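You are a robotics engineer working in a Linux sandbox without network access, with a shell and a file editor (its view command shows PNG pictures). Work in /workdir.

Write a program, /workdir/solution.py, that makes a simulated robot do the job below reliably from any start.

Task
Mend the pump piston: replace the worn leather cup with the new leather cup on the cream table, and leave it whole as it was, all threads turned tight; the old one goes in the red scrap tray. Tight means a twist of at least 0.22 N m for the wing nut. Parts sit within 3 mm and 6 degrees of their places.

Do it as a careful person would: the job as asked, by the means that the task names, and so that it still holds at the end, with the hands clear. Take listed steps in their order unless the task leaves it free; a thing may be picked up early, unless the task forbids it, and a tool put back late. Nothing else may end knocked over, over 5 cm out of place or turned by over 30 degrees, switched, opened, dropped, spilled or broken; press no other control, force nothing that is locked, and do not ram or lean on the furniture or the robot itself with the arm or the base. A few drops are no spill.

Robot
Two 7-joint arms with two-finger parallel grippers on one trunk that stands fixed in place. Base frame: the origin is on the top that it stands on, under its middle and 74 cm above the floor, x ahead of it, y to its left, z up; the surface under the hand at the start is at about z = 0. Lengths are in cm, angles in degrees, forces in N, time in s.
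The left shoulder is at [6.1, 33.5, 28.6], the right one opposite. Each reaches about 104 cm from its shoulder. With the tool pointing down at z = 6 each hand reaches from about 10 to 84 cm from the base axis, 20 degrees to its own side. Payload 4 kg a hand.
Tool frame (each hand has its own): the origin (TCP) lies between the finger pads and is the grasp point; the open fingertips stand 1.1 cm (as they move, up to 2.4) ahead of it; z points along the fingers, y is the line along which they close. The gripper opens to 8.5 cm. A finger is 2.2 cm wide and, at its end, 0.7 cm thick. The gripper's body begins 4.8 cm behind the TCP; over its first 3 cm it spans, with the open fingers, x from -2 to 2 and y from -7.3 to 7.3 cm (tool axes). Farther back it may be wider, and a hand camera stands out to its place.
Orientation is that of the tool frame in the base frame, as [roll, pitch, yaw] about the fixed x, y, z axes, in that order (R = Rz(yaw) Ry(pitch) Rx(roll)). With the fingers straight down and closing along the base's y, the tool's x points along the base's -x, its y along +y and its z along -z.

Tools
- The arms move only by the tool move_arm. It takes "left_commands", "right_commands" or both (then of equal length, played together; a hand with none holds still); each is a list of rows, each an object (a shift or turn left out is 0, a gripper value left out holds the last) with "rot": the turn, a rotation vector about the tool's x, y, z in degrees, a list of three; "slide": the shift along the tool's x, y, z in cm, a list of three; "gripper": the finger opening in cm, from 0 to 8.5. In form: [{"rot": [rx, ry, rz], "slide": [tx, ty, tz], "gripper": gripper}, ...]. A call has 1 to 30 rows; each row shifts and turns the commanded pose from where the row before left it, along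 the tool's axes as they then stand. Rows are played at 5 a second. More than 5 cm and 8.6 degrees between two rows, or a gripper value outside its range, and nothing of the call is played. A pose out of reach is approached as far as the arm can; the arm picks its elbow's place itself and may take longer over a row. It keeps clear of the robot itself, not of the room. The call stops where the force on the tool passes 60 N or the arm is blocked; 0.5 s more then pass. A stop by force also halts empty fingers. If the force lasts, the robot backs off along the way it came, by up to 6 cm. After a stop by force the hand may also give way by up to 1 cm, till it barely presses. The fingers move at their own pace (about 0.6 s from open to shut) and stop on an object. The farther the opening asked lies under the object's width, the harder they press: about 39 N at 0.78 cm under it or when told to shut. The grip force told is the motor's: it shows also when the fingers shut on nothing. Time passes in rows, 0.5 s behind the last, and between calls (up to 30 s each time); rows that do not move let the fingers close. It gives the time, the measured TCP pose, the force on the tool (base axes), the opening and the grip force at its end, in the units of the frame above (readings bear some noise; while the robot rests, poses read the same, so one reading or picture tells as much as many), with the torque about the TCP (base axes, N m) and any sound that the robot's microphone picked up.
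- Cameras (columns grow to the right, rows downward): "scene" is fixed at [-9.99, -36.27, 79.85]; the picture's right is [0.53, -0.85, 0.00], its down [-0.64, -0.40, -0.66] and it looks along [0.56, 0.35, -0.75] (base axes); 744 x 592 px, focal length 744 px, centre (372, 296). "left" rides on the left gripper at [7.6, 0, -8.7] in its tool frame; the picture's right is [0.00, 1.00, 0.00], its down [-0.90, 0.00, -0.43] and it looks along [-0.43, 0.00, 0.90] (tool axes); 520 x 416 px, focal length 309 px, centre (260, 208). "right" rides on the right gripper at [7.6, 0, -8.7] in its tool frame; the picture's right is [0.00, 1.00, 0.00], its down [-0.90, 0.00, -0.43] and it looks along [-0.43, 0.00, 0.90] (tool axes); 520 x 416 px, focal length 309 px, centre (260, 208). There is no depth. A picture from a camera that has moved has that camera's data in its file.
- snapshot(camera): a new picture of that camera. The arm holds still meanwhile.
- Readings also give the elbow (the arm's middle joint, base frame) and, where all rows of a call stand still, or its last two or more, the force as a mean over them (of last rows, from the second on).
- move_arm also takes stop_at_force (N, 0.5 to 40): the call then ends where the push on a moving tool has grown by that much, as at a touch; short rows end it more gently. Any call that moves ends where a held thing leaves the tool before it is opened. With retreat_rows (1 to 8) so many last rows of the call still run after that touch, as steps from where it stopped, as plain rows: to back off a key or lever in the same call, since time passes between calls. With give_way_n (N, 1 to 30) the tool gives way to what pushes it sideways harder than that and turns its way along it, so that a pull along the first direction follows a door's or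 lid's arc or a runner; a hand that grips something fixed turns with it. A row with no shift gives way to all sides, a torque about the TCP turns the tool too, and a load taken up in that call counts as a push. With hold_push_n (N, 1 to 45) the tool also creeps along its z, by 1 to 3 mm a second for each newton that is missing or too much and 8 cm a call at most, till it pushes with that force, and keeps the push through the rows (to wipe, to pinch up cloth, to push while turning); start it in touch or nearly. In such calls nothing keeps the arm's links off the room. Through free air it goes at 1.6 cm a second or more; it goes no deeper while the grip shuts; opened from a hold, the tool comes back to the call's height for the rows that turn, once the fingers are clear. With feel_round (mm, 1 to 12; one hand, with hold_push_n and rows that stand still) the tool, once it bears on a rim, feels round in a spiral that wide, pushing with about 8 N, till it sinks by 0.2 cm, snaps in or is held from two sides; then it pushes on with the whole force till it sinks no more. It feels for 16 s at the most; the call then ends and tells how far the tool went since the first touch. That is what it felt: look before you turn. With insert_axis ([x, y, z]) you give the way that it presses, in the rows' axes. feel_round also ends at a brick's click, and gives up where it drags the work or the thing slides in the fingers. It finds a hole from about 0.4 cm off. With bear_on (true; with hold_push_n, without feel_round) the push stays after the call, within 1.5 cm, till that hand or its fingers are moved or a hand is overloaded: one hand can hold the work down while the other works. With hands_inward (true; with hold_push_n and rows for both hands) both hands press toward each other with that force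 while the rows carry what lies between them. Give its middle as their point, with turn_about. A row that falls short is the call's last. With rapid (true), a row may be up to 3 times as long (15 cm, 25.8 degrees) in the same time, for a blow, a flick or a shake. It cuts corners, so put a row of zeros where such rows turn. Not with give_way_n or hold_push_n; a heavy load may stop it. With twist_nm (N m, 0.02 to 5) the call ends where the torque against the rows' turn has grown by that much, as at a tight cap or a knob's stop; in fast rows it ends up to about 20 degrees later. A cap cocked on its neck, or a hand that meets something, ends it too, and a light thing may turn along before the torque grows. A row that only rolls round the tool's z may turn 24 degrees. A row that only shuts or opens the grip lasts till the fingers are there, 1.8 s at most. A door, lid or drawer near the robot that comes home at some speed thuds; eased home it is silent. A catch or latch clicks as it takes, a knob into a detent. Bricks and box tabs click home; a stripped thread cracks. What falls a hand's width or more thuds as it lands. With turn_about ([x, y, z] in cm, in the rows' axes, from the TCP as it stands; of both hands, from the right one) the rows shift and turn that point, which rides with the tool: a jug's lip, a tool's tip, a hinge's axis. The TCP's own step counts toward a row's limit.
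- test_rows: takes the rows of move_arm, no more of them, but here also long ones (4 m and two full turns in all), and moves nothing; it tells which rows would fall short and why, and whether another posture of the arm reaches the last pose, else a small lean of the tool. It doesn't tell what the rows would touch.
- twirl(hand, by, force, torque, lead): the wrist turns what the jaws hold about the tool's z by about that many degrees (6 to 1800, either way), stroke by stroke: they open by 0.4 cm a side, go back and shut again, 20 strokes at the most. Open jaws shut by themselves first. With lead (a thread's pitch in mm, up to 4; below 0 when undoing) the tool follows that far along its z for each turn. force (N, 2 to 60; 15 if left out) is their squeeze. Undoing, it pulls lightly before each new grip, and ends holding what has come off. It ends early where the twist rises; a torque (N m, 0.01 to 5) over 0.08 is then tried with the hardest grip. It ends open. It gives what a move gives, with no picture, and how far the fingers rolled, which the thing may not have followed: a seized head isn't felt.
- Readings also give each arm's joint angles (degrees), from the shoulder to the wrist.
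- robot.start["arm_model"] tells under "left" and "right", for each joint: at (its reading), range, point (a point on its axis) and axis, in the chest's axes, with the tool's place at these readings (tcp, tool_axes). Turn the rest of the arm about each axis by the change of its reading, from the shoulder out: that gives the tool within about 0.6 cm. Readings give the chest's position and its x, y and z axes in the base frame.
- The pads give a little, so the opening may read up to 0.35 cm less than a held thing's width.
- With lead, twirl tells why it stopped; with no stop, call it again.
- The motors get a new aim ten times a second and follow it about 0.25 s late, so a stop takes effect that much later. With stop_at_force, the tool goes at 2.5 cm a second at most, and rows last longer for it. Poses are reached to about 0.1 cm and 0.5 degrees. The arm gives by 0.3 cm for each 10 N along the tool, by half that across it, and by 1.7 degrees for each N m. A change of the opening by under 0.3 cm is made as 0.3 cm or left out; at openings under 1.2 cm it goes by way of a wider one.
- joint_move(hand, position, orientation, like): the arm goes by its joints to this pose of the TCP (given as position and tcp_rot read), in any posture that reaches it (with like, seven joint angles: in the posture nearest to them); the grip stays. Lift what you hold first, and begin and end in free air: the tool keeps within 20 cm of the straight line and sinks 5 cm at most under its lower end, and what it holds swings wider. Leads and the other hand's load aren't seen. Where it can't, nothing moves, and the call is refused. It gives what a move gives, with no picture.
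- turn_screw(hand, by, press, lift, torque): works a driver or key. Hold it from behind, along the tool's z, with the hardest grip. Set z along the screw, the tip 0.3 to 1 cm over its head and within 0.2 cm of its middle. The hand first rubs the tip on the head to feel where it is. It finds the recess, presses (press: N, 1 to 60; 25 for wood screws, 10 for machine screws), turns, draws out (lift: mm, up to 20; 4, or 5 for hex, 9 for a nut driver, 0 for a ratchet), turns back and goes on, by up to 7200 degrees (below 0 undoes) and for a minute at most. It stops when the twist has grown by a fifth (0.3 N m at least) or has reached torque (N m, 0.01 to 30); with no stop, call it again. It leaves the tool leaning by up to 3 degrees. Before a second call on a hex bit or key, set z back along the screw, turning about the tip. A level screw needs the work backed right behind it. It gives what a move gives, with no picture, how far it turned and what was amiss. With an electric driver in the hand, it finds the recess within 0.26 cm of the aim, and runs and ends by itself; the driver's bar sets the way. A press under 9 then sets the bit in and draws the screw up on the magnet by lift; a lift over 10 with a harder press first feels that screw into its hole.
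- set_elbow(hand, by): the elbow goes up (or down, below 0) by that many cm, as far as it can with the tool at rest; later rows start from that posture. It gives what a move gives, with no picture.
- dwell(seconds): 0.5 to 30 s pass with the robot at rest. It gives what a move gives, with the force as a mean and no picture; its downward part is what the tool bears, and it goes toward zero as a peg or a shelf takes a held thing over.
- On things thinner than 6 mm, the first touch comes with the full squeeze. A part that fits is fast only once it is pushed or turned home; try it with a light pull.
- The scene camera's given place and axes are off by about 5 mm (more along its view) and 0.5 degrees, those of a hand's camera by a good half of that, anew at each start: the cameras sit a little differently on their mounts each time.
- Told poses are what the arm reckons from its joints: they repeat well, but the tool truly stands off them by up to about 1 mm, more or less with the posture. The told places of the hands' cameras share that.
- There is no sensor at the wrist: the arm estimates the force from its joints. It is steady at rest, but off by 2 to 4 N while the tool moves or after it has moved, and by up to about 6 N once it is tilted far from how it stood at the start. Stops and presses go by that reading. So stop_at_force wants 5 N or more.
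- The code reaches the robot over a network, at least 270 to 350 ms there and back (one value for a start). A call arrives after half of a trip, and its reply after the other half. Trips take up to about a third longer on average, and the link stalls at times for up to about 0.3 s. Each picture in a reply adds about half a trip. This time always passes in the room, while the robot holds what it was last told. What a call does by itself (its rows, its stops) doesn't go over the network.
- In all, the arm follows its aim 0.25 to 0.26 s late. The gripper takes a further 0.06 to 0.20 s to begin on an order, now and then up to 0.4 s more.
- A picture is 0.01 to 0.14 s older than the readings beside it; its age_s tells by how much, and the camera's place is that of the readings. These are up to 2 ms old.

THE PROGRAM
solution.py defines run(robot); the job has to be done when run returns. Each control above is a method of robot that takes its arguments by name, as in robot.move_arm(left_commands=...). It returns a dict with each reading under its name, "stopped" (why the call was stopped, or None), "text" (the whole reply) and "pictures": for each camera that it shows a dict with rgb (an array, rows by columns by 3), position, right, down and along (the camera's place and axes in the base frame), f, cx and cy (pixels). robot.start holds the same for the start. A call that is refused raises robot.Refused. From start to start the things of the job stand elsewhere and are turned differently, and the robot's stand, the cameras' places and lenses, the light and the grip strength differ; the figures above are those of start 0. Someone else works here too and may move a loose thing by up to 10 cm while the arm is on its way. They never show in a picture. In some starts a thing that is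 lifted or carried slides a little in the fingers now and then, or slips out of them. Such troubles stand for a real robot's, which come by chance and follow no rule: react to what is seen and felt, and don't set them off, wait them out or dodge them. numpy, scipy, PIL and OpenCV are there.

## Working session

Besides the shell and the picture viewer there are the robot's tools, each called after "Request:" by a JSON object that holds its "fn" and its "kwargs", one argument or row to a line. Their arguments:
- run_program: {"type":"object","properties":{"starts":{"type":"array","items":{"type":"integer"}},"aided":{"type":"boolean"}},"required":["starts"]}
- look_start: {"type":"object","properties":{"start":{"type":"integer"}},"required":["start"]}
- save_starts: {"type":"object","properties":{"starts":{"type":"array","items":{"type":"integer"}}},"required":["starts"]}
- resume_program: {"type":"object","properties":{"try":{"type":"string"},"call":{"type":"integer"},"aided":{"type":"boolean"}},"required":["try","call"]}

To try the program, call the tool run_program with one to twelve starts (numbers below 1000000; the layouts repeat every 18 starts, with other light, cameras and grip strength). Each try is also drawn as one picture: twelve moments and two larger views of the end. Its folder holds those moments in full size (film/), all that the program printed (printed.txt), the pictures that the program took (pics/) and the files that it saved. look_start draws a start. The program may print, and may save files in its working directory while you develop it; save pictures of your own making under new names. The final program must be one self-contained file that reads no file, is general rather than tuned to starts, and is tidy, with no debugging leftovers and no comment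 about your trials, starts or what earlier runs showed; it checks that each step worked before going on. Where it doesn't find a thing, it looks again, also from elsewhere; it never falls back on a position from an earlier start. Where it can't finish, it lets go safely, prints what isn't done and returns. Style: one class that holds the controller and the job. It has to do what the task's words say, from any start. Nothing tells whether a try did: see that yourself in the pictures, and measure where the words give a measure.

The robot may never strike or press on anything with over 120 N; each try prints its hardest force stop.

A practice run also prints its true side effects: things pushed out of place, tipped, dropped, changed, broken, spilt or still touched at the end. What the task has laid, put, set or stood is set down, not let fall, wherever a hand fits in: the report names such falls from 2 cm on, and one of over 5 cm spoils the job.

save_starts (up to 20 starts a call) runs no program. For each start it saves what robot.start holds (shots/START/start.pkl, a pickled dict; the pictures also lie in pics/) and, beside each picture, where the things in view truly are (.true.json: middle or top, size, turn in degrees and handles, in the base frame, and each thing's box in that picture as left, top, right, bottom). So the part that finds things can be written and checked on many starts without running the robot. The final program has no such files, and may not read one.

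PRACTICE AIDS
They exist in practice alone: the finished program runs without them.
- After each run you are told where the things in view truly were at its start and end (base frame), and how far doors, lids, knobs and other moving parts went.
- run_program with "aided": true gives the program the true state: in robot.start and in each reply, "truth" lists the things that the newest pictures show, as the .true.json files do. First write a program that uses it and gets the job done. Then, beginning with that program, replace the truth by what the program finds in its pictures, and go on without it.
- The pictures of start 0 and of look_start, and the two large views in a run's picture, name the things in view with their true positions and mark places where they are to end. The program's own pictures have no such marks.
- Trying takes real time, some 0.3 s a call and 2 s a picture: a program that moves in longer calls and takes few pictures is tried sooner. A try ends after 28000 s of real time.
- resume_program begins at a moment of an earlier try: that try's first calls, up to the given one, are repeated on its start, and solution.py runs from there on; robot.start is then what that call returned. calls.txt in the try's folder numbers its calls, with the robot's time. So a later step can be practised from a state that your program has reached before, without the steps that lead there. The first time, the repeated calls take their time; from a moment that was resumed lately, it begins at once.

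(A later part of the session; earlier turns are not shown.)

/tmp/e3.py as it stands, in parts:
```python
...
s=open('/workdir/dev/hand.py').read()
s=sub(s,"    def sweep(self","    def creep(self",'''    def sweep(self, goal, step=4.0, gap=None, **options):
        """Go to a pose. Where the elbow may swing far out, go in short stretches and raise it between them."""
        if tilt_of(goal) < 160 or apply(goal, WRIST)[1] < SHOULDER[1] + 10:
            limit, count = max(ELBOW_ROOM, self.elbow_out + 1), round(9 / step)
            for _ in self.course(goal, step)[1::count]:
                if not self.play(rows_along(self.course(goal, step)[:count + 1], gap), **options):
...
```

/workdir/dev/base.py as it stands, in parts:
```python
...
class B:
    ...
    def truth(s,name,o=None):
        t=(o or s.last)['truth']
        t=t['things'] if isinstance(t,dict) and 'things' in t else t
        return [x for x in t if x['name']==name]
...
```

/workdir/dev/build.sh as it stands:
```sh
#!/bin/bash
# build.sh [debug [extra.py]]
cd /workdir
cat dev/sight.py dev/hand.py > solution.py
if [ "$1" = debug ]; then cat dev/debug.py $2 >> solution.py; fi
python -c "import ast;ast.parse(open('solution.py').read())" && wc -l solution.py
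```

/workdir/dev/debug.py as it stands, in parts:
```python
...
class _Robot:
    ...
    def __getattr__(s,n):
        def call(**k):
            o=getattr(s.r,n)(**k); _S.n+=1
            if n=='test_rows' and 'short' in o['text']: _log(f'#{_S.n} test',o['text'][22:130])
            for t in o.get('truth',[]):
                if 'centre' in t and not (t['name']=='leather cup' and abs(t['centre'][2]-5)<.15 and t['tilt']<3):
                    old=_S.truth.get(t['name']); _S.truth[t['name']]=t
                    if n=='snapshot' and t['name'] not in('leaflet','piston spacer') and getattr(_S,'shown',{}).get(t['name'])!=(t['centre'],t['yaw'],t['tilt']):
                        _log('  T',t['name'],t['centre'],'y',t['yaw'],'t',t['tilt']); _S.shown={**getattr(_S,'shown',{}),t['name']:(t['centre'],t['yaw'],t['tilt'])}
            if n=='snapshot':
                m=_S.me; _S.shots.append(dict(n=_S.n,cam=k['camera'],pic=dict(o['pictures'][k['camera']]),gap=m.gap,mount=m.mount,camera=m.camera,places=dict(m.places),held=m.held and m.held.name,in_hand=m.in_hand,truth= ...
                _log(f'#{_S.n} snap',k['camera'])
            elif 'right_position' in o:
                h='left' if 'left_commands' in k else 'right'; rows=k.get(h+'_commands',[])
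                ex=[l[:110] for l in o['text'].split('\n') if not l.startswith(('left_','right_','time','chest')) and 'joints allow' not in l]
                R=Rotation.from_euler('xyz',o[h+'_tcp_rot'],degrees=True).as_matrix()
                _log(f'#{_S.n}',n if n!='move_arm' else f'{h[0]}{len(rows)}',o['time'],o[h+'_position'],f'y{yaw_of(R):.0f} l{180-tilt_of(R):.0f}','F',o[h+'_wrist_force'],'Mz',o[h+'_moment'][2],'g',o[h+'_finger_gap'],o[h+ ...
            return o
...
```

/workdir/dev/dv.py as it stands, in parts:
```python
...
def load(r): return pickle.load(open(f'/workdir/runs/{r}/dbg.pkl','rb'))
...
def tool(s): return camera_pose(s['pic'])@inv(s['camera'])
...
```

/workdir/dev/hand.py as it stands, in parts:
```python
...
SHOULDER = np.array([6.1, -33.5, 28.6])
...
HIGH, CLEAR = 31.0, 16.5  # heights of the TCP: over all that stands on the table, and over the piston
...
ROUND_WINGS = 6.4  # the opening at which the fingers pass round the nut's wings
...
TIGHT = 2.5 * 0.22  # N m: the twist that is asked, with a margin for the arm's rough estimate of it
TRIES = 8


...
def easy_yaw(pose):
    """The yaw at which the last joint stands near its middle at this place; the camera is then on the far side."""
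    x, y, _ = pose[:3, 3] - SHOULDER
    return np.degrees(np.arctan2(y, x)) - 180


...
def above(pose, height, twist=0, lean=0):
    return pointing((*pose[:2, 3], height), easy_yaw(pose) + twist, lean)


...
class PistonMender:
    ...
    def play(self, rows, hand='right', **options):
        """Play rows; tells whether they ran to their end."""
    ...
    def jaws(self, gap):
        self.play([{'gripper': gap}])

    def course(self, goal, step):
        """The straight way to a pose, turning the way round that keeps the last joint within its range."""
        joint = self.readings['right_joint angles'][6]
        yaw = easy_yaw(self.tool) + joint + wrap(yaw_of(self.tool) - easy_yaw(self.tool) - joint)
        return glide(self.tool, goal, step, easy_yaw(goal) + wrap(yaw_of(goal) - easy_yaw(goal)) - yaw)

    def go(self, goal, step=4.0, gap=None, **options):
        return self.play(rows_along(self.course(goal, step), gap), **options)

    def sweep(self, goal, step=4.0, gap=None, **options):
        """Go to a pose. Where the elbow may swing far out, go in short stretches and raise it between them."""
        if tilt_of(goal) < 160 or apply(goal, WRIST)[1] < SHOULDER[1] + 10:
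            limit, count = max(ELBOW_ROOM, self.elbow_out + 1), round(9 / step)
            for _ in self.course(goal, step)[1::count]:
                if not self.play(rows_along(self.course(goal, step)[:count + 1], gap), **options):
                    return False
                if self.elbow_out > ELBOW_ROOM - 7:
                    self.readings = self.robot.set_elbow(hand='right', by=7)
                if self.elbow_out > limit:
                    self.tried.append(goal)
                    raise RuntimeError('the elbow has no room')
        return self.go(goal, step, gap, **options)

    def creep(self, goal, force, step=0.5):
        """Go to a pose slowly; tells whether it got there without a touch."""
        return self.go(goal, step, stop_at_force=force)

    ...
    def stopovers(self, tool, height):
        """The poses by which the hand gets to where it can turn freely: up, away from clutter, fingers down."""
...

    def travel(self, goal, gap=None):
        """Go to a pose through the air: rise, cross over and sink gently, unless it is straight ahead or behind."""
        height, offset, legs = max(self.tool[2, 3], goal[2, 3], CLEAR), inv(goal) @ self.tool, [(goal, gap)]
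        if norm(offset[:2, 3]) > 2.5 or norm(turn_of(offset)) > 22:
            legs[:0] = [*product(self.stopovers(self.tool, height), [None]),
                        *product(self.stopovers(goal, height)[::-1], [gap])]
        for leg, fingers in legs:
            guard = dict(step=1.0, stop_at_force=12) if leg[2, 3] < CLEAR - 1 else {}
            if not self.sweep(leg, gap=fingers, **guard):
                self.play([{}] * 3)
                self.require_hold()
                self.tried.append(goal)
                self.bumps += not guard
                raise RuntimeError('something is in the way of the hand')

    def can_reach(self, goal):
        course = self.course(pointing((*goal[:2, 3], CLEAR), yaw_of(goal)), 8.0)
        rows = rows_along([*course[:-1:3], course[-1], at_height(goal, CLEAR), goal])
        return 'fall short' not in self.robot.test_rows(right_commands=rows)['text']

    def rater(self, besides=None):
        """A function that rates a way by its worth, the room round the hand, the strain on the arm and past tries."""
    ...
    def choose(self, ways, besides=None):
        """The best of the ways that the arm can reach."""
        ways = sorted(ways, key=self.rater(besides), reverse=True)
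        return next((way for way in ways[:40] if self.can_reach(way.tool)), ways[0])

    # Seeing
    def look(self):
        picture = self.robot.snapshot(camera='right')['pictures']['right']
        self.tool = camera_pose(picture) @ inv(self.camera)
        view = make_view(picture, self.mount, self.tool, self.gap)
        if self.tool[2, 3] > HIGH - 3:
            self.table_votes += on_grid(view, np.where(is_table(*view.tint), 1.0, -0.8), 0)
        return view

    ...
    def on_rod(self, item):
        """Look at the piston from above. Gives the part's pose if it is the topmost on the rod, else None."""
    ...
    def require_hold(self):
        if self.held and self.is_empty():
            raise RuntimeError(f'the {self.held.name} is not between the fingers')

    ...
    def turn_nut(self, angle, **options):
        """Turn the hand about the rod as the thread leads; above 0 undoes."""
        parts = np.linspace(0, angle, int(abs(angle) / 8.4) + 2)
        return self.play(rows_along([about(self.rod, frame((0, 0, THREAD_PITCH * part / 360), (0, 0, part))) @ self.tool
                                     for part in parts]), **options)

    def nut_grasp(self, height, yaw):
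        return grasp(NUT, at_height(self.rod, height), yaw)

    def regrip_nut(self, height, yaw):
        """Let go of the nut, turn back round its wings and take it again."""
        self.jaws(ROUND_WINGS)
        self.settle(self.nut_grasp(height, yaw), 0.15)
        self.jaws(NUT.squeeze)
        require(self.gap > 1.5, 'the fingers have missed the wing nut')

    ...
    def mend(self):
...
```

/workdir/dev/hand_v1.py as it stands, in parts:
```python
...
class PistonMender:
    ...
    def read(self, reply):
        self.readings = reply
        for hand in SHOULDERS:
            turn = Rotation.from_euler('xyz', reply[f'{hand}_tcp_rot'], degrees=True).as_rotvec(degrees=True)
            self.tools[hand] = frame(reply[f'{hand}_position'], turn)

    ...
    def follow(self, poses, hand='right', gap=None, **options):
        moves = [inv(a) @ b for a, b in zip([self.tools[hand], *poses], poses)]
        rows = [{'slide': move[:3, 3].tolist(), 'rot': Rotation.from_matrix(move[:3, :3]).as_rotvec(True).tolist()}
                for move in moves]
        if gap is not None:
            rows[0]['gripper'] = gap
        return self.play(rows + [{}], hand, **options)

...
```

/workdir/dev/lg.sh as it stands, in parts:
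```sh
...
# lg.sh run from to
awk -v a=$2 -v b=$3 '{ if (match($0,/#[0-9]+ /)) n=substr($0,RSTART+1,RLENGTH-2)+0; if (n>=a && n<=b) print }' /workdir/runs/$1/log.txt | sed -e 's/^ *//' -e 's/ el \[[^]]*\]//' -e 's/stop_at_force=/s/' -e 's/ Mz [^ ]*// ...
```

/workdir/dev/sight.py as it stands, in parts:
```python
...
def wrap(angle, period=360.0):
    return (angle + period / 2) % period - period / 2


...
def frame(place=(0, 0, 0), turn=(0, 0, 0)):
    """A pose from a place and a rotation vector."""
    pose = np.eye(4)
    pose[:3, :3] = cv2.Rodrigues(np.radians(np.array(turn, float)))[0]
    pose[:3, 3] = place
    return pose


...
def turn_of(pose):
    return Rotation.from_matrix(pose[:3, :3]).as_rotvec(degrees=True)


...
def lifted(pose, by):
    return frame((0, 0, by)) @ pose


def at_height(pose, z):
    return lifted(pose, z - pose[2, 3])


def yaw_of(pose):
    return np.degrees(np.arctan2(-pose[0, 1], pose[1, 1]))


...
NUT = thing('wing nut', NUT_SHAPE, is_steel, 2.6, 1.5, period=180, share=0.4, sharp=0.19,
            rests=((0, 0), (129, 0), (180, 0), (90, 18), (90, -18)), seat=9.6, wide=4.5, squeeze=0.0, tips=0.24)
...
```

```bash
cd /workdir && cp dev/hand.py dev/hand_v5.py && python - <<'E'
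p='dev/hand.py'; s=open(p).read()
def rep(a,b):
    global s
    assert s.count(a)==1,(a,s.count(a)); s=s.replace(a,b)
rep('''    def course(self, goal, step):
''','''    def raise_elbow(self, by):
        self.readings = self.robot.set_elbow(hand='right', by=by)

    def course(self, goal, step):
''')
rep('''                    self.readings = self.robot.set_elbow(hand='right', by=7)
''','''                    self.raise_elbow(7)
''')
rep('''        """The best of the ways that the arm can reach."""
        ways = sorted(ways, key=self.rater(besides), reverse=True)
        return next((way for way in ways[:40] if self.can_reach(way.tool)), ways[0])
''','''        """The best of the ways that the arm can reach, with its elbow raised if need be."""
        ways = sorted(ways, key=self.rater(besides), reverse=True)[:40]
        for _ in range(2):
            for way in ways:
                if self.can_reach(way.tool):
                    return way
            self.raise_elbow(20)
        return ways[0]
''')
open(p,'w').write(s)
E
cat > /tmp/x4.py <<'E'
def _nut_yaw(m):
    m.look(); t=_S.truth.get('wing nut'); return t and t['yaw']
def _probe(m):
    pose=m.on_rod(NUT); first=easy_yaw(pose)-90; yaw=first+wrap(yaw_of(pose)-first,180)
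    y0=_S.truth['wing nut']['yaw']
    m.travel(lifted(m.nut_grasp(pose[2,3],yaw),3),ROUND_WINGS); m.creep(m.nut_grasp(pose[2,3],yaw),10)
    idle=m.twist; m.regrip_nut(pose[2,3],yaw); out=[]; turned=0
    for _ in range(14):
        for _ in range(3):
            m.turn_nut(2); turned+=2
        loaded=m.twist
        m.jaws(ROUND_WINGS); drop=m.twist-loaded
        out.append(f'{turned}:{drop:.2f}/{wrap(_nut_yaw(m)-y0):.0f}')
        m.jaws(NUT.squeeze)
    m.jaws(ROUND_WINGS); print('hand turn:twist/nut turn',*out); m.go(at_height(m.tool,17))
def _main(m):
    m.mend(); _probe(m)
E
dev/build.sh debug /tmp/x4.py
```

```text
1300 solution.py
```

Request:
{"fn": "run_program", "kwargs": {
  "starts": [4001,4003,4007,4011],
  "aided": true
}}

```text
start 4001: the program ran to its end; ended at 1326 s after 637 calls; force stops 0; side effects: none; picture: runs/035_start4001/film.png
truly, at the start (base frame, cm): leather cup middle [28.5, 5.0, 5.0], turned -90.0 degrees; piston spacer middle [28.5, 5.0, 5.7], turned -90.0 degrees; leather cup middle [35.9, 17.5, 0.8], turned -65.0 degrees; brass follower middle [28.5, 5.0, 8.4], turned -90.0 degrees; wing nut middle [28.5, 5.0, 10.6], turned -90.0 degrees; worn leather cup middle [28.5, 5.0, 7.6], turned -90.0 degrees; pump scrap top [33.5, -22.0, 0.4], turned -90.0 degrees; leaflet middle [58.8, 15.1, 13.3], turned -78.0 degrees; red scrap tray middle [33.5, -22.0, 1.2], turned -90.0 degrees
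truly, at the end (base frame, cm): leather cup middle [28.5, 5.0, 5.0], turned -89.0 degrees; piston spacer middle [28.5, 5.0, 5.7], turned -89.0 degrees; leather cup middle [28.5, 5.0, 7.6], turned -65.0 degrees; brass follower middle [28.5, 5.0, 8.4], turned -89.0 degrees; wing nut middle [28.5, 5.0, 10.7], turned 30.0 degrees; worn leather cup middle [33.8, -22.3, 1.2], turned -111.0 degrees; pump scrap top [33.5, -22.0, 0.4], turned -90.0 degrees; red scrap tray middle [33.5, -22.0, 1.2], turned -90.0 degrees; leaflet middle [59.8, 15.1, 13.3], turned -76.0 degrees
Setback: the wing nut is not between the fingers.
Setback: the worn cup is not between the fingers.
Setback: the wing nut has not caught the thread.
Setback: the wing nut is not between the fingers.
Setback: the wing nut is not between the fingers.
The piston is mended and the worn cup lies in the tray.
hand turn:twist/nut turn 6:0.09/0 12:0.00/0 18:-0.08/0 24:0.19/0 30:0.18/0 36:0.27/1 42:0.93/5 48:0.79/11 54:0.18/19 60:0.12/26 66:0.10/35 72:0.11/41 78:0.11/48 84:0.08/55

start 4003: the program ran to its end; ended at 856 s after 411 calls; force stops 0; side effects: none; picture: runs/035_start4003/film.png
truly, at the start (base frame, cm): leather cup middle [40.0, -6.5, 5.0], turned 0.0 degrees; piston spacer middle [40.0, -6.5, 5.7], turned 0.0 degrees; leather cup middle [37.7, 6.5, 0.8], turned 162.0 degrees; brass follower middle [40.0, -6.5, 8.4], turned 0.0 degrees; wing nut middle [40.0, -6.5, 10.6], turned 0.0 degrees; worn leather cup middle [40.0, -6.5, 7.6], turned 0.0 degrees; pump scrap top [67.0, -1.5, 0.4], turned 0.0 degrees; leaflet middle [40.4, 25.4, 13.3], turned -8.0 degrees; red scrap tray middle [67.0, -1.5, 1.2], turned 0.0 degrees
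truly, at the end (base frame, cm): leather cup middle [40.0, -6.5, 5.0], turned -1.0 degrees; piston spacer middle [40.0, -6.5, 5.7], turned -1.0 degrees; leather cup middle [40.0, -6.5, 7.6], turned -167.0 degrees; brass follower middle [40.0, -6.5, 8.4], turned -8.0 degrees; wing nut middle [40.0, -6.5, 10.7], turned -137.0 degrees; worn leather cup middle [66.9, -1.3, 1.2], turned 26.0 degrees; pump scrap top [67.0, -1.5, 0.4], turned 0.0 degrees; red scrap tray middle [67.0, -1.5, 1.2], turned 0.0 degrees; leaflet middle [40.4, 25.4, 13.3], turned -8.0 degrees
The piston is mended and the worn cup lies in the tray.
hand turn:twist/nut turn 6:0.18/0 12:0.01/1 18:-0.26/1 24:0.28/1 30:0.51/1 36:0.55/2 42:0.24/9 48:0.15/15 54:0.01/22 60:-0.08/29 66:-0.02/35 72:0.13/41 78:-0.03/47 84:0.06/54

start 4007: the program ran to its end; ended at 1014 s after 557 calls; force stops 0; side effects: none; picture: runs/035_start4007/film.png
truly, at the start (base frame, cm): leather cup middle [30.8, -18.7, 5.0], turned -45.0 degrees; piston spacer middle [30.8, -18.7, 5.7], turned -45.0 degrees; leather cup middle [40.1, -12.5, 0.8], turned 165.0 degrees; brass follower middle [30.8, -18.7, 8.4], turned -45.0 degrees; wing nut middle [30.8, -18.7, 10.6], turned -45.0 degrees; worn leather cup middle [30.8, -18.7, 7.6], turned -45.0 degrees; pump scrap top [53.4, -34.3, 0.4], turned -45.0 degrees; leaflet middle [51.9, 10.9, 13.3], turned -55.0 degrees; red scrap tray middle [53.4, -34.3, 1.2], turned -45.0 degrees
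truly, at the end (base frame, cm): leather cup middle [30.8, -18.8, 5.0], turned -45.0 degrees; piston spacer middle [30.8, -18.8, 5.7], turned -45.0 degrees; leather cup middle [30.8, -18.8, 7.6], turned 166.0 degrees; brass follower middle [30.7, -18.7, 8.4], turned -44.0 degrees; wing nut middle [30.8, -18.7, 10.7], turned -15.0 degrees; worn leather cup middle [53.3, -34.1, 1.2], turned -59.0 degrees; pump scrap top [53.4, -34.3, 0.4], turned -45.0 degrees; red scrap tray middle [53.4, -34.3, 1.2], turned -45.0 degrees; leaflet middle [51.9, 10.9, 13.3], turned -55.0 degrees
Setback: something is in the way under the wing nut.
Setback: the wing nut has not caught the thread.
The piston is mended and the worn cup lies in the tray.
hand turn:twist/nut turn 6:0.09/0 12:-0.01/0 18:-0.08/0 24:0.21/0 30:0.32/0 36:0.16/3 42:0.17/9 48:0.25/16 54:0.02/23 60:0.07/29 66:-0.02/37 72:0.01/43 78:0.05/49 84:0.01/58

start 4011: the program ran to its end; ended at 900 s after 461 calls; force stops 0; side effects: none; picture: runs/035_start4011/film.png
truly, at the start (base frame, cm): leather cup middle [45.0, -1.5, 5.0], turned 0.0 degrees; piston spacer middle [45.0, -1.5, 5.7], turned 0.0 degrees; leather cup middle [31.1, -5.0, 0.8], turned 59.0 degrees; brass follower middle [45.0, -1.5, 8.4], turned 0.0 degrees; wing nut middle [45.0, -1.5, 10.6], turned 0.0 degrees; worn leather cup middle [45.0, -1.5, 7.6], turned 0.0 degrees; pump scrap top [72.0, 3.5, 0.4], turned 0.0 degrees; leaflet middle [56.0, 28.8, 13.3], turned 1.0 degrees
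truly, at the end (base frame, cm): leather cup middle [45.0, -1.5, 5.0], turned -1.0 degrees; piston spacer middle [45.0, -1.5, 5.7], turned -1.0 degrees; leather cup middle [45.0, -1.5, 7.6], turned 54.0 degrees; brass follower middle [45.0, -1.5, 8.4], turned -5.0 degrees; wing nut middle [45.0, -1.5, 10.7], turned -13.0 degrees; worn leather cup middle [71.9, 3.5, 1.2], turned 14.0 degrees; pump scrap top [72.0, 3.5, 0.4], turned 0.0 degrees; red scrap tray middle [72.0, 3.5, 1.2], turned 0.0 degrees; leaflet middle [56.0, 28.8, 13.3], turned 1.0 degrees
The piston is mended and the worn cup lies in the tray.
hand turn:twist/nut turn 6:-0.16/0 12:-0.02/0 18:-0.10/0 24:0.17/0 30:0.35/1 36:0.57/2 42:0.52/8 48:0.31/15 54:0.00/24 60:0.04/30 66:0.05/37 72:0.05/44 78:0.03/54 84:0.02/60
```

```bash
cd /workdir && awk '{ if (match($0,/#[0-9]+ /)) n=substr($0,RSTART+1,RLENGTH-2)+0; if (n>=118 && n<=215) print }' runs/035_start4007/log.txt | grep -v -e identify -e coloured -e "find" -e "snap" | sed -e 's/^ *//' -e 's/ F \[[^]]*\]//' -e 's/ Mz [^ ]*//' -e 's/right hand out of reach, approached as far as the arm can/OOR/' | cut -c1-170 | awk '/ test /{c++; if (c%8!=1) next} {print}' | head -70
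```

```text
#118 r1 276.0 [30.7, -18.72, 13.13] y-46 l0 g 6.38 0.1 j7 33.5 el [37, -48, 53] 
#119 r23 281.4 [30.9, -18.98, 13.01] y134 l0 g 6.38 0.0 j7 -102.1 el [20, -36, 68] stop_at_force=12 
#120 r2 282.6 [30.73, -18.87, 13.13] y134 l0 g 6.38 0.0 j7 -102.0 el [20, -36, 68] stop_at_force=12 
#121 r1 284.2 [30.81, -18.81, 13.15] y134 l0 g 2.09 27.6 j7 -102.0 el [20, -36, 68] 
#122 r23 289.6 [30.83, -18.89, 13.25] y-46 l0 g 1.98 27.7 j7 34.1 el [37, -49, 53] 
> nut_is_free
#123 r3 291.0 [30.76, -18.86, 13.44] y-46 l1 g 1.94 28.6 j7 33.2 el [36, -49, 53] 
= nut_is_free -> True
> grip wing nut <30.79,-18.83,10.80 y-46 t1.0>
#124 r1 292.0 [30.79, -18.82, 13.49] y-46 l0 g 1.98 27.5 j7 34.2 el [36, -49, 53] 
#125 r5 293.8 [30.78, -18.94, 14.96] y-46 l1 g 1.98 28.2 j7 35.9 el [36, -49, 54] stop_at_force=15 
> measure_grip
T wing nut [30.7, -18.9, 13.2] y 110.0 t 3
= fit (<30.75,-18.89,12.13 y-70 t1.0>,0.36,<0.00,0.00,0.00 y-0 t0.0>) in tool <0.04,-0.07,2.86 y24 t179.3>
= measure_grip -> True
> lay [30.0, -3.0, 0.0]
#127 test short: row 3, 4, 5, 6, 7 (row 3: joint 1 at its end (1 is at the shoulder); short by 0.5 cm and 2.0 degrees;
#135 test short: row 1, 2, 3, 4 (row 1: joint 1 at its end (1 is at the shoulder); short by 2.2 cm and 1.0 degrees; an
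#143 test short: row 8, 9, 10, 11 (row 8: joint 1 at its end (1 is at the shoulder); short by 2.1 cm and 26.0 degrees;
#151 set_elbow 305.3 [30.79, -18.91, 14.98] y-45 l0 g 1.98 27.5 j7 86.4 el [17, -35, 69] hand=right by=20 ['OOR: row 1']
#152 test short: row 3, 4, 5, 6, 7 (row 3: joint 1 at its end (1 is at the shoulder); short by 0.5 cm and 2.0 degrees;
#160 test short: row 1, 2, 3, 4 (row 1: joint 1 at its end (1 is at the shoulder); short by 2.1 cm and 1.0 degrees; an
#168 test short: row 8, 9, 10, 11 (row 8: joint 1 at its end (1 is at the shoulder); short by 2.1 cm and 26.0 degrees;
#176 set_elbow 313.9 [30.78, -18.9, 14.97] y-45 l1 g 1.98 27.9 j7 95.0 el [16, -33, 70] hand=right by=20 ['OOR: row 1']
= choose way<30.05,-3.10,2.86 y-126 t179.3> g3.6 w0.0 s0
#177 r2 315.1 [30.76, -18.88, 16.5] y-46 l1 g 1.98 27.7 j7 96.4 el [14, -33, 70] 
#178 r11 318.6 [30.39, -4.72, 16.54] y-118 l1 g 1.98 28.2 j7 -38.6 el [37, -34, 57] ['OOR: row 10 (row 10: joint 1 at its end (1 is at the sho']
#179 r11 319.6 [30.43, -4.68, 16.2] y-119 l1 g 1.98 28.0 j7 -39.2 el [37, -34, 58] stop_at_force=12 ['OOR: row 1 (row 1: joint 1 at its end (1 is at the shoul']
> measure_grip
T wing nut [30.5, -4.6, 14.4] y 38.0 t 4
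= fit (<30.47,-4.68,13.36 y-143 t0.6>,0.46,<0.00,0.00,0.00 y-0 t0.0>) in tool <-0.05,-0.09,2.95 y24 t179.1>
= measure_grip -> True
> set_down <30.00,-3.00,0.00 y-150 t0.0>
#181 r27 322.2 [30.58, -4.51, 15.85] y-119 l2 g 1.98 27.7 j7 -40.1 el [37, -34, 58] stop_at_force=10 ['OOR: row 2 (row 2: joint 1 at its end (1 is at the shoul']
#182 r30 324.8 [31.01, -4.41, 14.92] y-120 l2 g 1.98 28.2 j7 -46.2 el [40, -35, 54] stop_at_force=6 ['OOR: row 9 (row 9: joint 1 at its end (1 is at the shoul']
#183 r30 332.6 [31.59, -4.39, 11.43] y-123 l3 g 1.98 27.8 j7 -54.8 el [43, -35, 49] stop_at_force=6 
#184 r30 336.0 [31.9, -4.28, 10.38] y-124 l4 g 1.98 28.0 j7 -52.7 el [41, -34, 52] stop_at_force=6 ['OOR: row 11 (row 11: joint 1 at its end (1 is at the sho']
#185 r2 337.2 [31.88, -4.31, 10.27] y-124 l4 g 1.98 27.6 j7 -53.5 el [42, -35, 51] stop_at_force=6 
!! something is in the way under the wing nut
> let_go
#186 r14 340.8 [31.86, -4.26, 16.48] y-124 l4 g 1.98 27.8 j7 -48.2 el [39, -36, 54] stop_at_force=15 
> lay [36.0, -35.0, 0.0]
= choose way<36.01,-35.12,2.95 y174 t179.1> g3.6 w0.0 s0
#188 r5 343.0 [30.88, -17.49, 16.46] y-124 l4 g 1.98 27.9 j7 -42.1 el [36, -50, 53] 
#189 r3 344.4 [32.16, -21.93, 16.52] y-140 l3 g 1.98 28.0 j7 -49.4 el [32, -54, 54] 
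#190 set_elbow 345.9 [32.15, -21.85, 16.5] y-140 l3 g 1.98 27.8 j7 -37.0 el [26, -51, 61] hand=right by=7 
#191 r3 347.4 [33.41, -26.33, 16.44] y-155 l2 g 1.98 27.2 j7 -41.9 el [22, -53, 62] 
#192 set_elbow 349.4 [33.42, -26.31, 16.46] y-155 l2 g 1.98 28.4 j7 -14.8 el [15, -43, 68] hand=right by=7 
#193 r3 350.8 [34.69, -30.72, 16.45] y-170 l2 g 1.98 28.1 j7 -19.5 el [14, -44, 68] 
#194 r3 352.2 [36.06, -35.05, 16.57] y174 l1 g 1.98 27.7 j7 -24.4 el [14, -44, 69] 
#195 r2 353.4 [36.02, -35.15, 16.45] y174 l1 g 1.98 27.6 j7 -24.4 el [14, -44, 69] 
#196 r10 357.8 [36.03, -35.14, 7.91] y174 l1 g 1.98 27.5 j7 -41.9 el [22, -46, 65] stop_at_force=12 
#197 r2 359.2 [35.96, -35.1, 6.91] y174 l0 g 1.98 27.7 j7 -44.3 el [23, -46, 65] stop_at_force=12 
#198 r2 360.4 [36.06, -35.13, 7.01] y174 l1 g 1.98 28.3 j7 -44.2 el [23, -46, 65] stop_at_force=12 
> measure_grip
T wing nut [36.2, -35.1, 5.2] y -30.0 t 4
= fit (<36.13,-35.16,4.03 y150 t1.3>,0.51,<0.00,0.00,0.00 y-0 t0.0>) in tool <-0.09,-0.08,3.04 y24 t179.2>
= measure_grip -> True
> set_down <36.00,-35.00,0.00 y150 t0.0>
#200 r8 364.2 [35.93, -34.92, 3.58] y174 l1 g 1.98 28.0 j7 -49.6 el [27, -45, 63] stop_at_force=10 
#201 r9 366.7 [36.06, -35.12, 2.88] y174 l1 g 1.98 28.1 j7 -50.8 el [28, -45, 63] stop_at_force=6 ['stopped in row 8 (right hand): the force on the tool changed by as muc
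#202 r1 368.1 [36.07, -35.12, 2.88] y174 l1 g 3.57 0.0 j7 -50.8 el [28, -45, 63] 
#203 r4 369.6 [36.1, -35.1, 11.02] y173 l1 g 3.57 0.0 j7 -36.5 el [20, -46, 66] 
T wing nut [36.1, -35.1, 1.1] y -29.0 t 0
#205 r1 373.1 [36.09, -35.09, 11.01] y173 l1 g 5.17 0.0 j7 -36.4 el [20, -46, 66] 
#206 r12 376.3 [36.07, -35.01, 16.54] y173 l1 g 5.17 0.1 j7 -26.2 el [14, -44, 68] stop_at_force=15 
> set_aside wing nut
> locate wing nut
#207 r3 377.7 [36.11, -35.07, 23.74] y173 l1 g 5.17 0.0 j7 -12.9 el [9, -39, 70] 
#208 r3 379.3 [36.01, -34.99, 31.03] y173 l1 g 5.17 0.1 j7 9.3 el [7, -28, 70] 
```

```bash
cd /workdir && grep -n -e '!!' -e '> pull_tight' -e '= pull_tight' runs/035_start4001/log.txt; grep -n -A22 '> pull_tight' runs/035_start4007/log.txt | sed -e 's/^[0-9]*- *//' -e 's/ F \[[^]]*\]//' -e 's/ j7.*//' | cut -c1-110 | head -60
```

```text
190:  !! the wing nut is not between the fingers
303:  !! the worn cup is not between the fingers
777:  !! the wing nut has not caught the thread
841:   !! the wing nut is not between the fingers
888:  !! the wing nut is not between the fingers
1075:  > pull_tight 0.03
1081:  = pull_tight -> True
755:  > pull_tight 0.10
#436 r2 862.6 [30.76, -18.79, 12.22] y-89 l0 Mz 0.37 g 2.01 28.0
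#437 r2 863.8 [30.76, -18.78, 12.22] y-92 l0 Mz 0.14 g 2.01 27.5
#438 r2 865.0 [30.76, -18.77, 12.22] y-93 l0 Mz 0.17 g 2.05 27.5
#439 r2 866.2 [30.76, -18.76, 12.22] y-95 l0 Mz 0.33 g 2.05 27.2
#440 r2 867.4 [30.76, -18.76, 12.22] y-97 l0 Mz 0.06 g 2.05 27.6
#441 r2 868.6 [30.77, -18.76, 12.21] y-99 l0 Mz 0.23 g 2.05 28.3
#442 r2 869.8 [30.77, -18.76, 12.21] y-101 l0 Mz 0.52 g 2.05 28.1
#443 r2 870.9 [30.78, -18.75, 12.21] y-103 l0 Mz 0.57 g 2.05 27.6
#444 r2 872.1 [30.77, -18.76, 12.21] y-104 l0 Mz 0.49 g 2.09 28.1
#445 r2 873.3 [30.77, -18.76, 12.21] y-107 l0 Mz 0.47 g 2.09 27.8
#446 r2 874.5 [30.78, -18.75, 12.21] y-108 l0 Mz 0.68 g 2.09 28.1
#447 r2 875.7 [30.78, -18.76, 12.21] y-110 l0 Mz 0.95 g 2.13 28.3
#448 r1 877.1 [30.73, -18.8, 12.19] y-112 l0 Mz 0.05 g 6.38 0.0
= pull_tight -> True
> on_rod wing nut
#449 r3 878.5 [30.73, -18.82, 17.52] y-112 l0 Mz -0.07 g 6.38 0.1
#450 r6 880.5 [30.82, -18.84, 17.53] y-150 l0 Mz -0.1 g 4.48 0.0
T brass follower [30.7, -18.7, 8.4] y -45.0 t 0
T wing nut [30.8, -18.7, 10.6] y -75.0 t 0
#451 snap right
= fit (<30.80,-18.84,9.63 y104 t0.0>,0.48,<0.00,0.00,0.00 y-0 t0.0>) in tool 
= coloured wing nut <30.80,-18.84,9.63 y104 t0.0> -> 0.62
```

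```bash
cd /workdir && cp dev/hand_v5.py dev/hand.py && python - <<'E'
import pickle,glob
f=sorted(glob.glob('shots/*/start.pkl'))
s=pickle.load(open(f[0],'rb'))
m=s['arm_model']['right']
print(type(m), m.keys() if hasattr(m,'keys') else '')
print(m)
for x in f[:20]:
    s=pickle.load(open(x,'rb')); print(x.split('/')[1], s['right_joint angles'], s['right_position'])
E
sed -i "s/'j7',o\[h+'_joint angles'\]\[6\],/'j7',o[h+'_joint angles'][6],'J',[round(x) for x in o[h+'_joint angles'][:6]],/" dev/debug.py && grep -c "'J'" dev/debug.py
```

```text
<class 'dict'> dict_keys(['at', 'range', 'point', 'axis', 'slides', 'tcp', 'tool_axes'])
{'at': [-40.8, 32.3, -78.19, 87.78, 31.73, 85.69, 141.86], 'range': [[-175.0, 175.0], [-126.0, 126.0], [-175.0, 175.0], [2.0, 145.0], [-175.0, 175.0], [-117.0, 117.0], [-175.0, 175.0]], 'point': [[6.0, -33.0, -12.83], [5.65, -33.41, 0.0], [13.74, -41.24, 17.79], [21.94, -48.14, 35.9], [38.0, -34.9, 34.64], [46.31, -28.38, 33.83], [46.3, -28.4, 17.09]], 'axis': [[0.0, 0.0, 1.0], [0.6535, 0.757, 0.0], [-0.4045, 0.3492, -0.8453], [-0.4926, 0.6956, 0.523], [-0.7857, -0.6139, 0.0765], [-0.6158, 0.7879, -0.0017], [0.0, 0.0021, 1.0]], 'slides': [False, False, False, False, False, False, False], 'tcp': [46.3, -28.43, 2.88], 'tool_axes': [[-1.0, 0.0022, 0.0], [0.0022, 1.0, -0.0021], [0.0, -0.0021, -1.0]]}
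0 [-40.8, 32.3, -78.2, 87.8, 31.7, 85.7, 141.9] [46.27, -28.46, 31.47]
1 [15.7, 9.5, -25.1, 82.4, 4.1, 88.9, 139.3] [36.07, -10.8, 38.62]
10 [21.9, 11.0, -19.2, 88.3, 3.5, 81.2, 138.6] [36.36, -9.54, 34.24]
11 [-11.7, 14.3, 29.3, 84.3, -7.0, 83.2, -138.9] [40.3, -55.76, 34.54]
12 [-22.0, 22.3, 26.8, 78.0, -10.0, 82.0, -131.6] [42.01, -62.44, 31.96]
13 [-12.5, 18.0, -48.6, 86.5, 13.5, 81.6, 143.2] [42.61, -17.28, 33.34]
14 [-23.6, 29.6, -60.1, 81.3, 25.5, 83.5, 144.0] [49.21, -23.04, 31.26]
15 [-23.8, 17.5, -61.6, 80.6, 15.3, 90.9, 143.6] [41.64, -19.52, 38.59]
16 [-32.0, 32.8, -70.7, 86.6, 31.4, 82.6, 140.2] [48.06, -25.34, 29.58]
17 [-25.5, 21.6, 23.3, 79.6, -8.5, 80.4, -131.3] [40.97, -63.13, 31.34]
2 [-46.2, 21.6, -86.2, 88.7, 21.5, 89.7, 140.2] [39.28, -23.93, 37.13]
3 [-20.9, 18.3, -57.9, 87.0, 15.5, 83.2, 142.5] [42.02, -18.78, 34.24]
4 [-29.2, 17.0, -65.8, 82.5, 15.5, 90.3, 144.5] [41.09, -20.73, 38.42]
5 [-15.3, 19.7, -52.3, 91.0, 15.9, 77.1, 141.1] [42.49, -17.58, 30.58]
6 [-26.3, 19.3, -61.0, 96.2, 17.4, 74.8, 142.0] [41.2, -20.49, 29.49]
7 [-27.8, 22.8, -53.8, 84.1, 18.4, 82.4, 153.7] [47.3, -26.77, 32.63]
8 [-8.7, 18.4, -44.9, 87.5, 13.0, 79.5, 142.9] [42.87, -16.46, 32.07]
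9 [-42.3, 32.0, -78.2, 89.5, 31.5, 84.3, 142.7] [45.95, -29.06, 30.83]
1
```

```bash
cd /workdir && for d in runs/02[0-9]_start* runs/03[0-4]_start*; do [ -f $d/log.txt ] && python - $d <<'E'
import re,sys,numpy as np
d=sys.argv[1]; L=open(d+'/log.txt').read()
el=np.array([[int(a) for a in m] for m in re.findall(r'#\d+ r\d+ .*? el \[(-?\d+), (-?\d+), (-?\d+)\]',L)])
if len(el)>100:
    r=np.hypot(el[:,0]-6,el[:,1]+33.4); n=int(d.split('start')[1])
    print(n%18,d[5:],'min r',r.min().round(1),'behind',int((el[:,0]<6).sum()),'j1end',L.count('joint 1'))
E
done | sort -n | awk '{k=$1; a[k]=a[k]" ("$5","$7","$9")"} END{for(k in a) print k,a[k]}' | sort -n
```

```text
0  (2.4,11,0) (2.1,1,0)
1  (10.5,0,0) (13.8,0,0) (10.5,0,0)
2  (1.1,39,0) (5.5,6,0) (4.3,0,10) (7.0,0,0) (6.2,0,0) (0.6,246,1) (14.0,0,0)
3  (11.0,0,0) (10.9,0,0)
4  (3.0,1,0) (2.4,1,0)
5  (0.6,25,0) (0.6,54,0) (1.6,3,0) (0.6,16,0) (0.6,16,0)
6  (3.8,0,0) (4.7,0,0) (4.0,1,0)
7  (2.4,0,0) (5.2,0,0) (8.0,0,0) (7.0,0,0)
8  (6.2,0,0) (5.2,0,0)
9  (6.0,0,0) (6.2,0,0) (7.0,0,0)
10  (1.2,8,0) (0.6,7,0) (0.6,15,0)
11  (0.6,11,0) (1.2,12,0) (1.2,10,0) (0.6,19,0) (1.9,12,30)
12  (1.7,38,0) (1.1,12,0) (2.0,12,0) (1.1,13,0) (0.4,22,0)
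13  (1.2,8,0) (0.6,7,0) (0.6,16,0)
14  (4.7,0,0) (4.7,0,0) (3.8,0,0)
15  (0.6,0,0) (0.6,0,0) (0.4,0,0) (0.6,0,0)
16  (4.2,1,0) (5.2,1,0) (3.8,1,0)
17  (3.0,12,0) (3.3,12,0) (3.0,13,0)
```

```bash
cd /workdir && python - <<'E'
p='dev/hand.py'; s=open(p).read()
def rep(a,b):
    global s
    assert s.count(a)==1,(a,s.count(a)); s=s.replace(a,b)
rep('''TRIES = 8
''','''EASY_POSTURE = [0, 10, 0, 90, 0, 90, 0]  # joint angles
TRIES = 8
''')
rep('''    def travel(self, goal, gap=None):
        """Go to a pose through the air: rise, cross over and sink gently, unless it is straight ahead or behind."""
        height, offset, legs = max(self.tool[2, 3], goal[2, 3], CLEAR), inv(goal) @ self.tool, [(goal, gap)]
        if norm(offset[:2, 3]) > 2.5 or norm(turn_of(offset)) > 22:
            legs[:0] = [*product(self.stopovers(self.tool, height), [None]),
                        *product(self.stopovers(goal, height)[::-1], [gap])]
        for leg, fingers in legs:
            guard = dict(step=1.0, stop_at_force=12) if leg[2, 3] < CLEAR - 1 else {}
            if not self.sweep(leg, gap=fingers, **guard):
                self.play([{}] * 3)
                self.require_hold()
                self.tried.append(goal)
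                self.bumps += not guard
                raise RuntimeError('something is in the way of the hand')
''','''    def follow(self, legs):
        """Go through (pose, opening) legs, the low ones gently."""
        for leg, fingers in legs:
            guard = dict(step=1.0, stop_at_force=12) if leg[2, 3] < CLEAR - 1 else {}
            if not self.sweep(leg, gap=fingers, **guard):
                self.play([{}] * 3)
                self.require_hold()
                self.tried.append(legs[-1][0])
                self.bumps += not guard
                raise RuntimeError('something is in the way of the hand')

    def unwind(self):
        """An elbow that has passed over the shoulder may leave its joints half a turn off, which cuts the reach."""
        swivel, pitch = self.readings['right_joint angles'][:2]
        if abs(swivel) > 90 and pitch < -8:
            ahead = above(frame(SHOULDER + (38, 0, 0)), HIGH)
            self.follow(list(product([*self.stopovers(self.tool, HIGH), ahead], [None])))
            with suppress(self.robot.Refused):
                self.robot.joint_move(hand='right', position=self.readings['right_position'],
                                      orientation=self.readings['right_tcp_rot'], like=EASY_POSTURE)
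            self.play([{}])

    def travel(self, goal, gap=None):
        """Go to a pose through the air: rise, cross over and sink, unless it is straight ahead or behind."""
        offset, legs = inv(goal) @ self.tool, [(goal, gap)]
        if norm(offset[:2, 3]) > 2.5 or norm(turn_of(offset)) > 22:
            self.unwind()
            height = max(self.tool[2, 3], goal[2, 3], CLEAR)
            legs[:0] = [*product(self.stopovers(self.tool, height), [None]),
                        *product(self.stopovers(goal, height)[::-1], [gap])]
        self.follow(legs)
''')
open(p,'w').write(s)
E
dev/build.sh debug
```

```text
1293 solution.py
```

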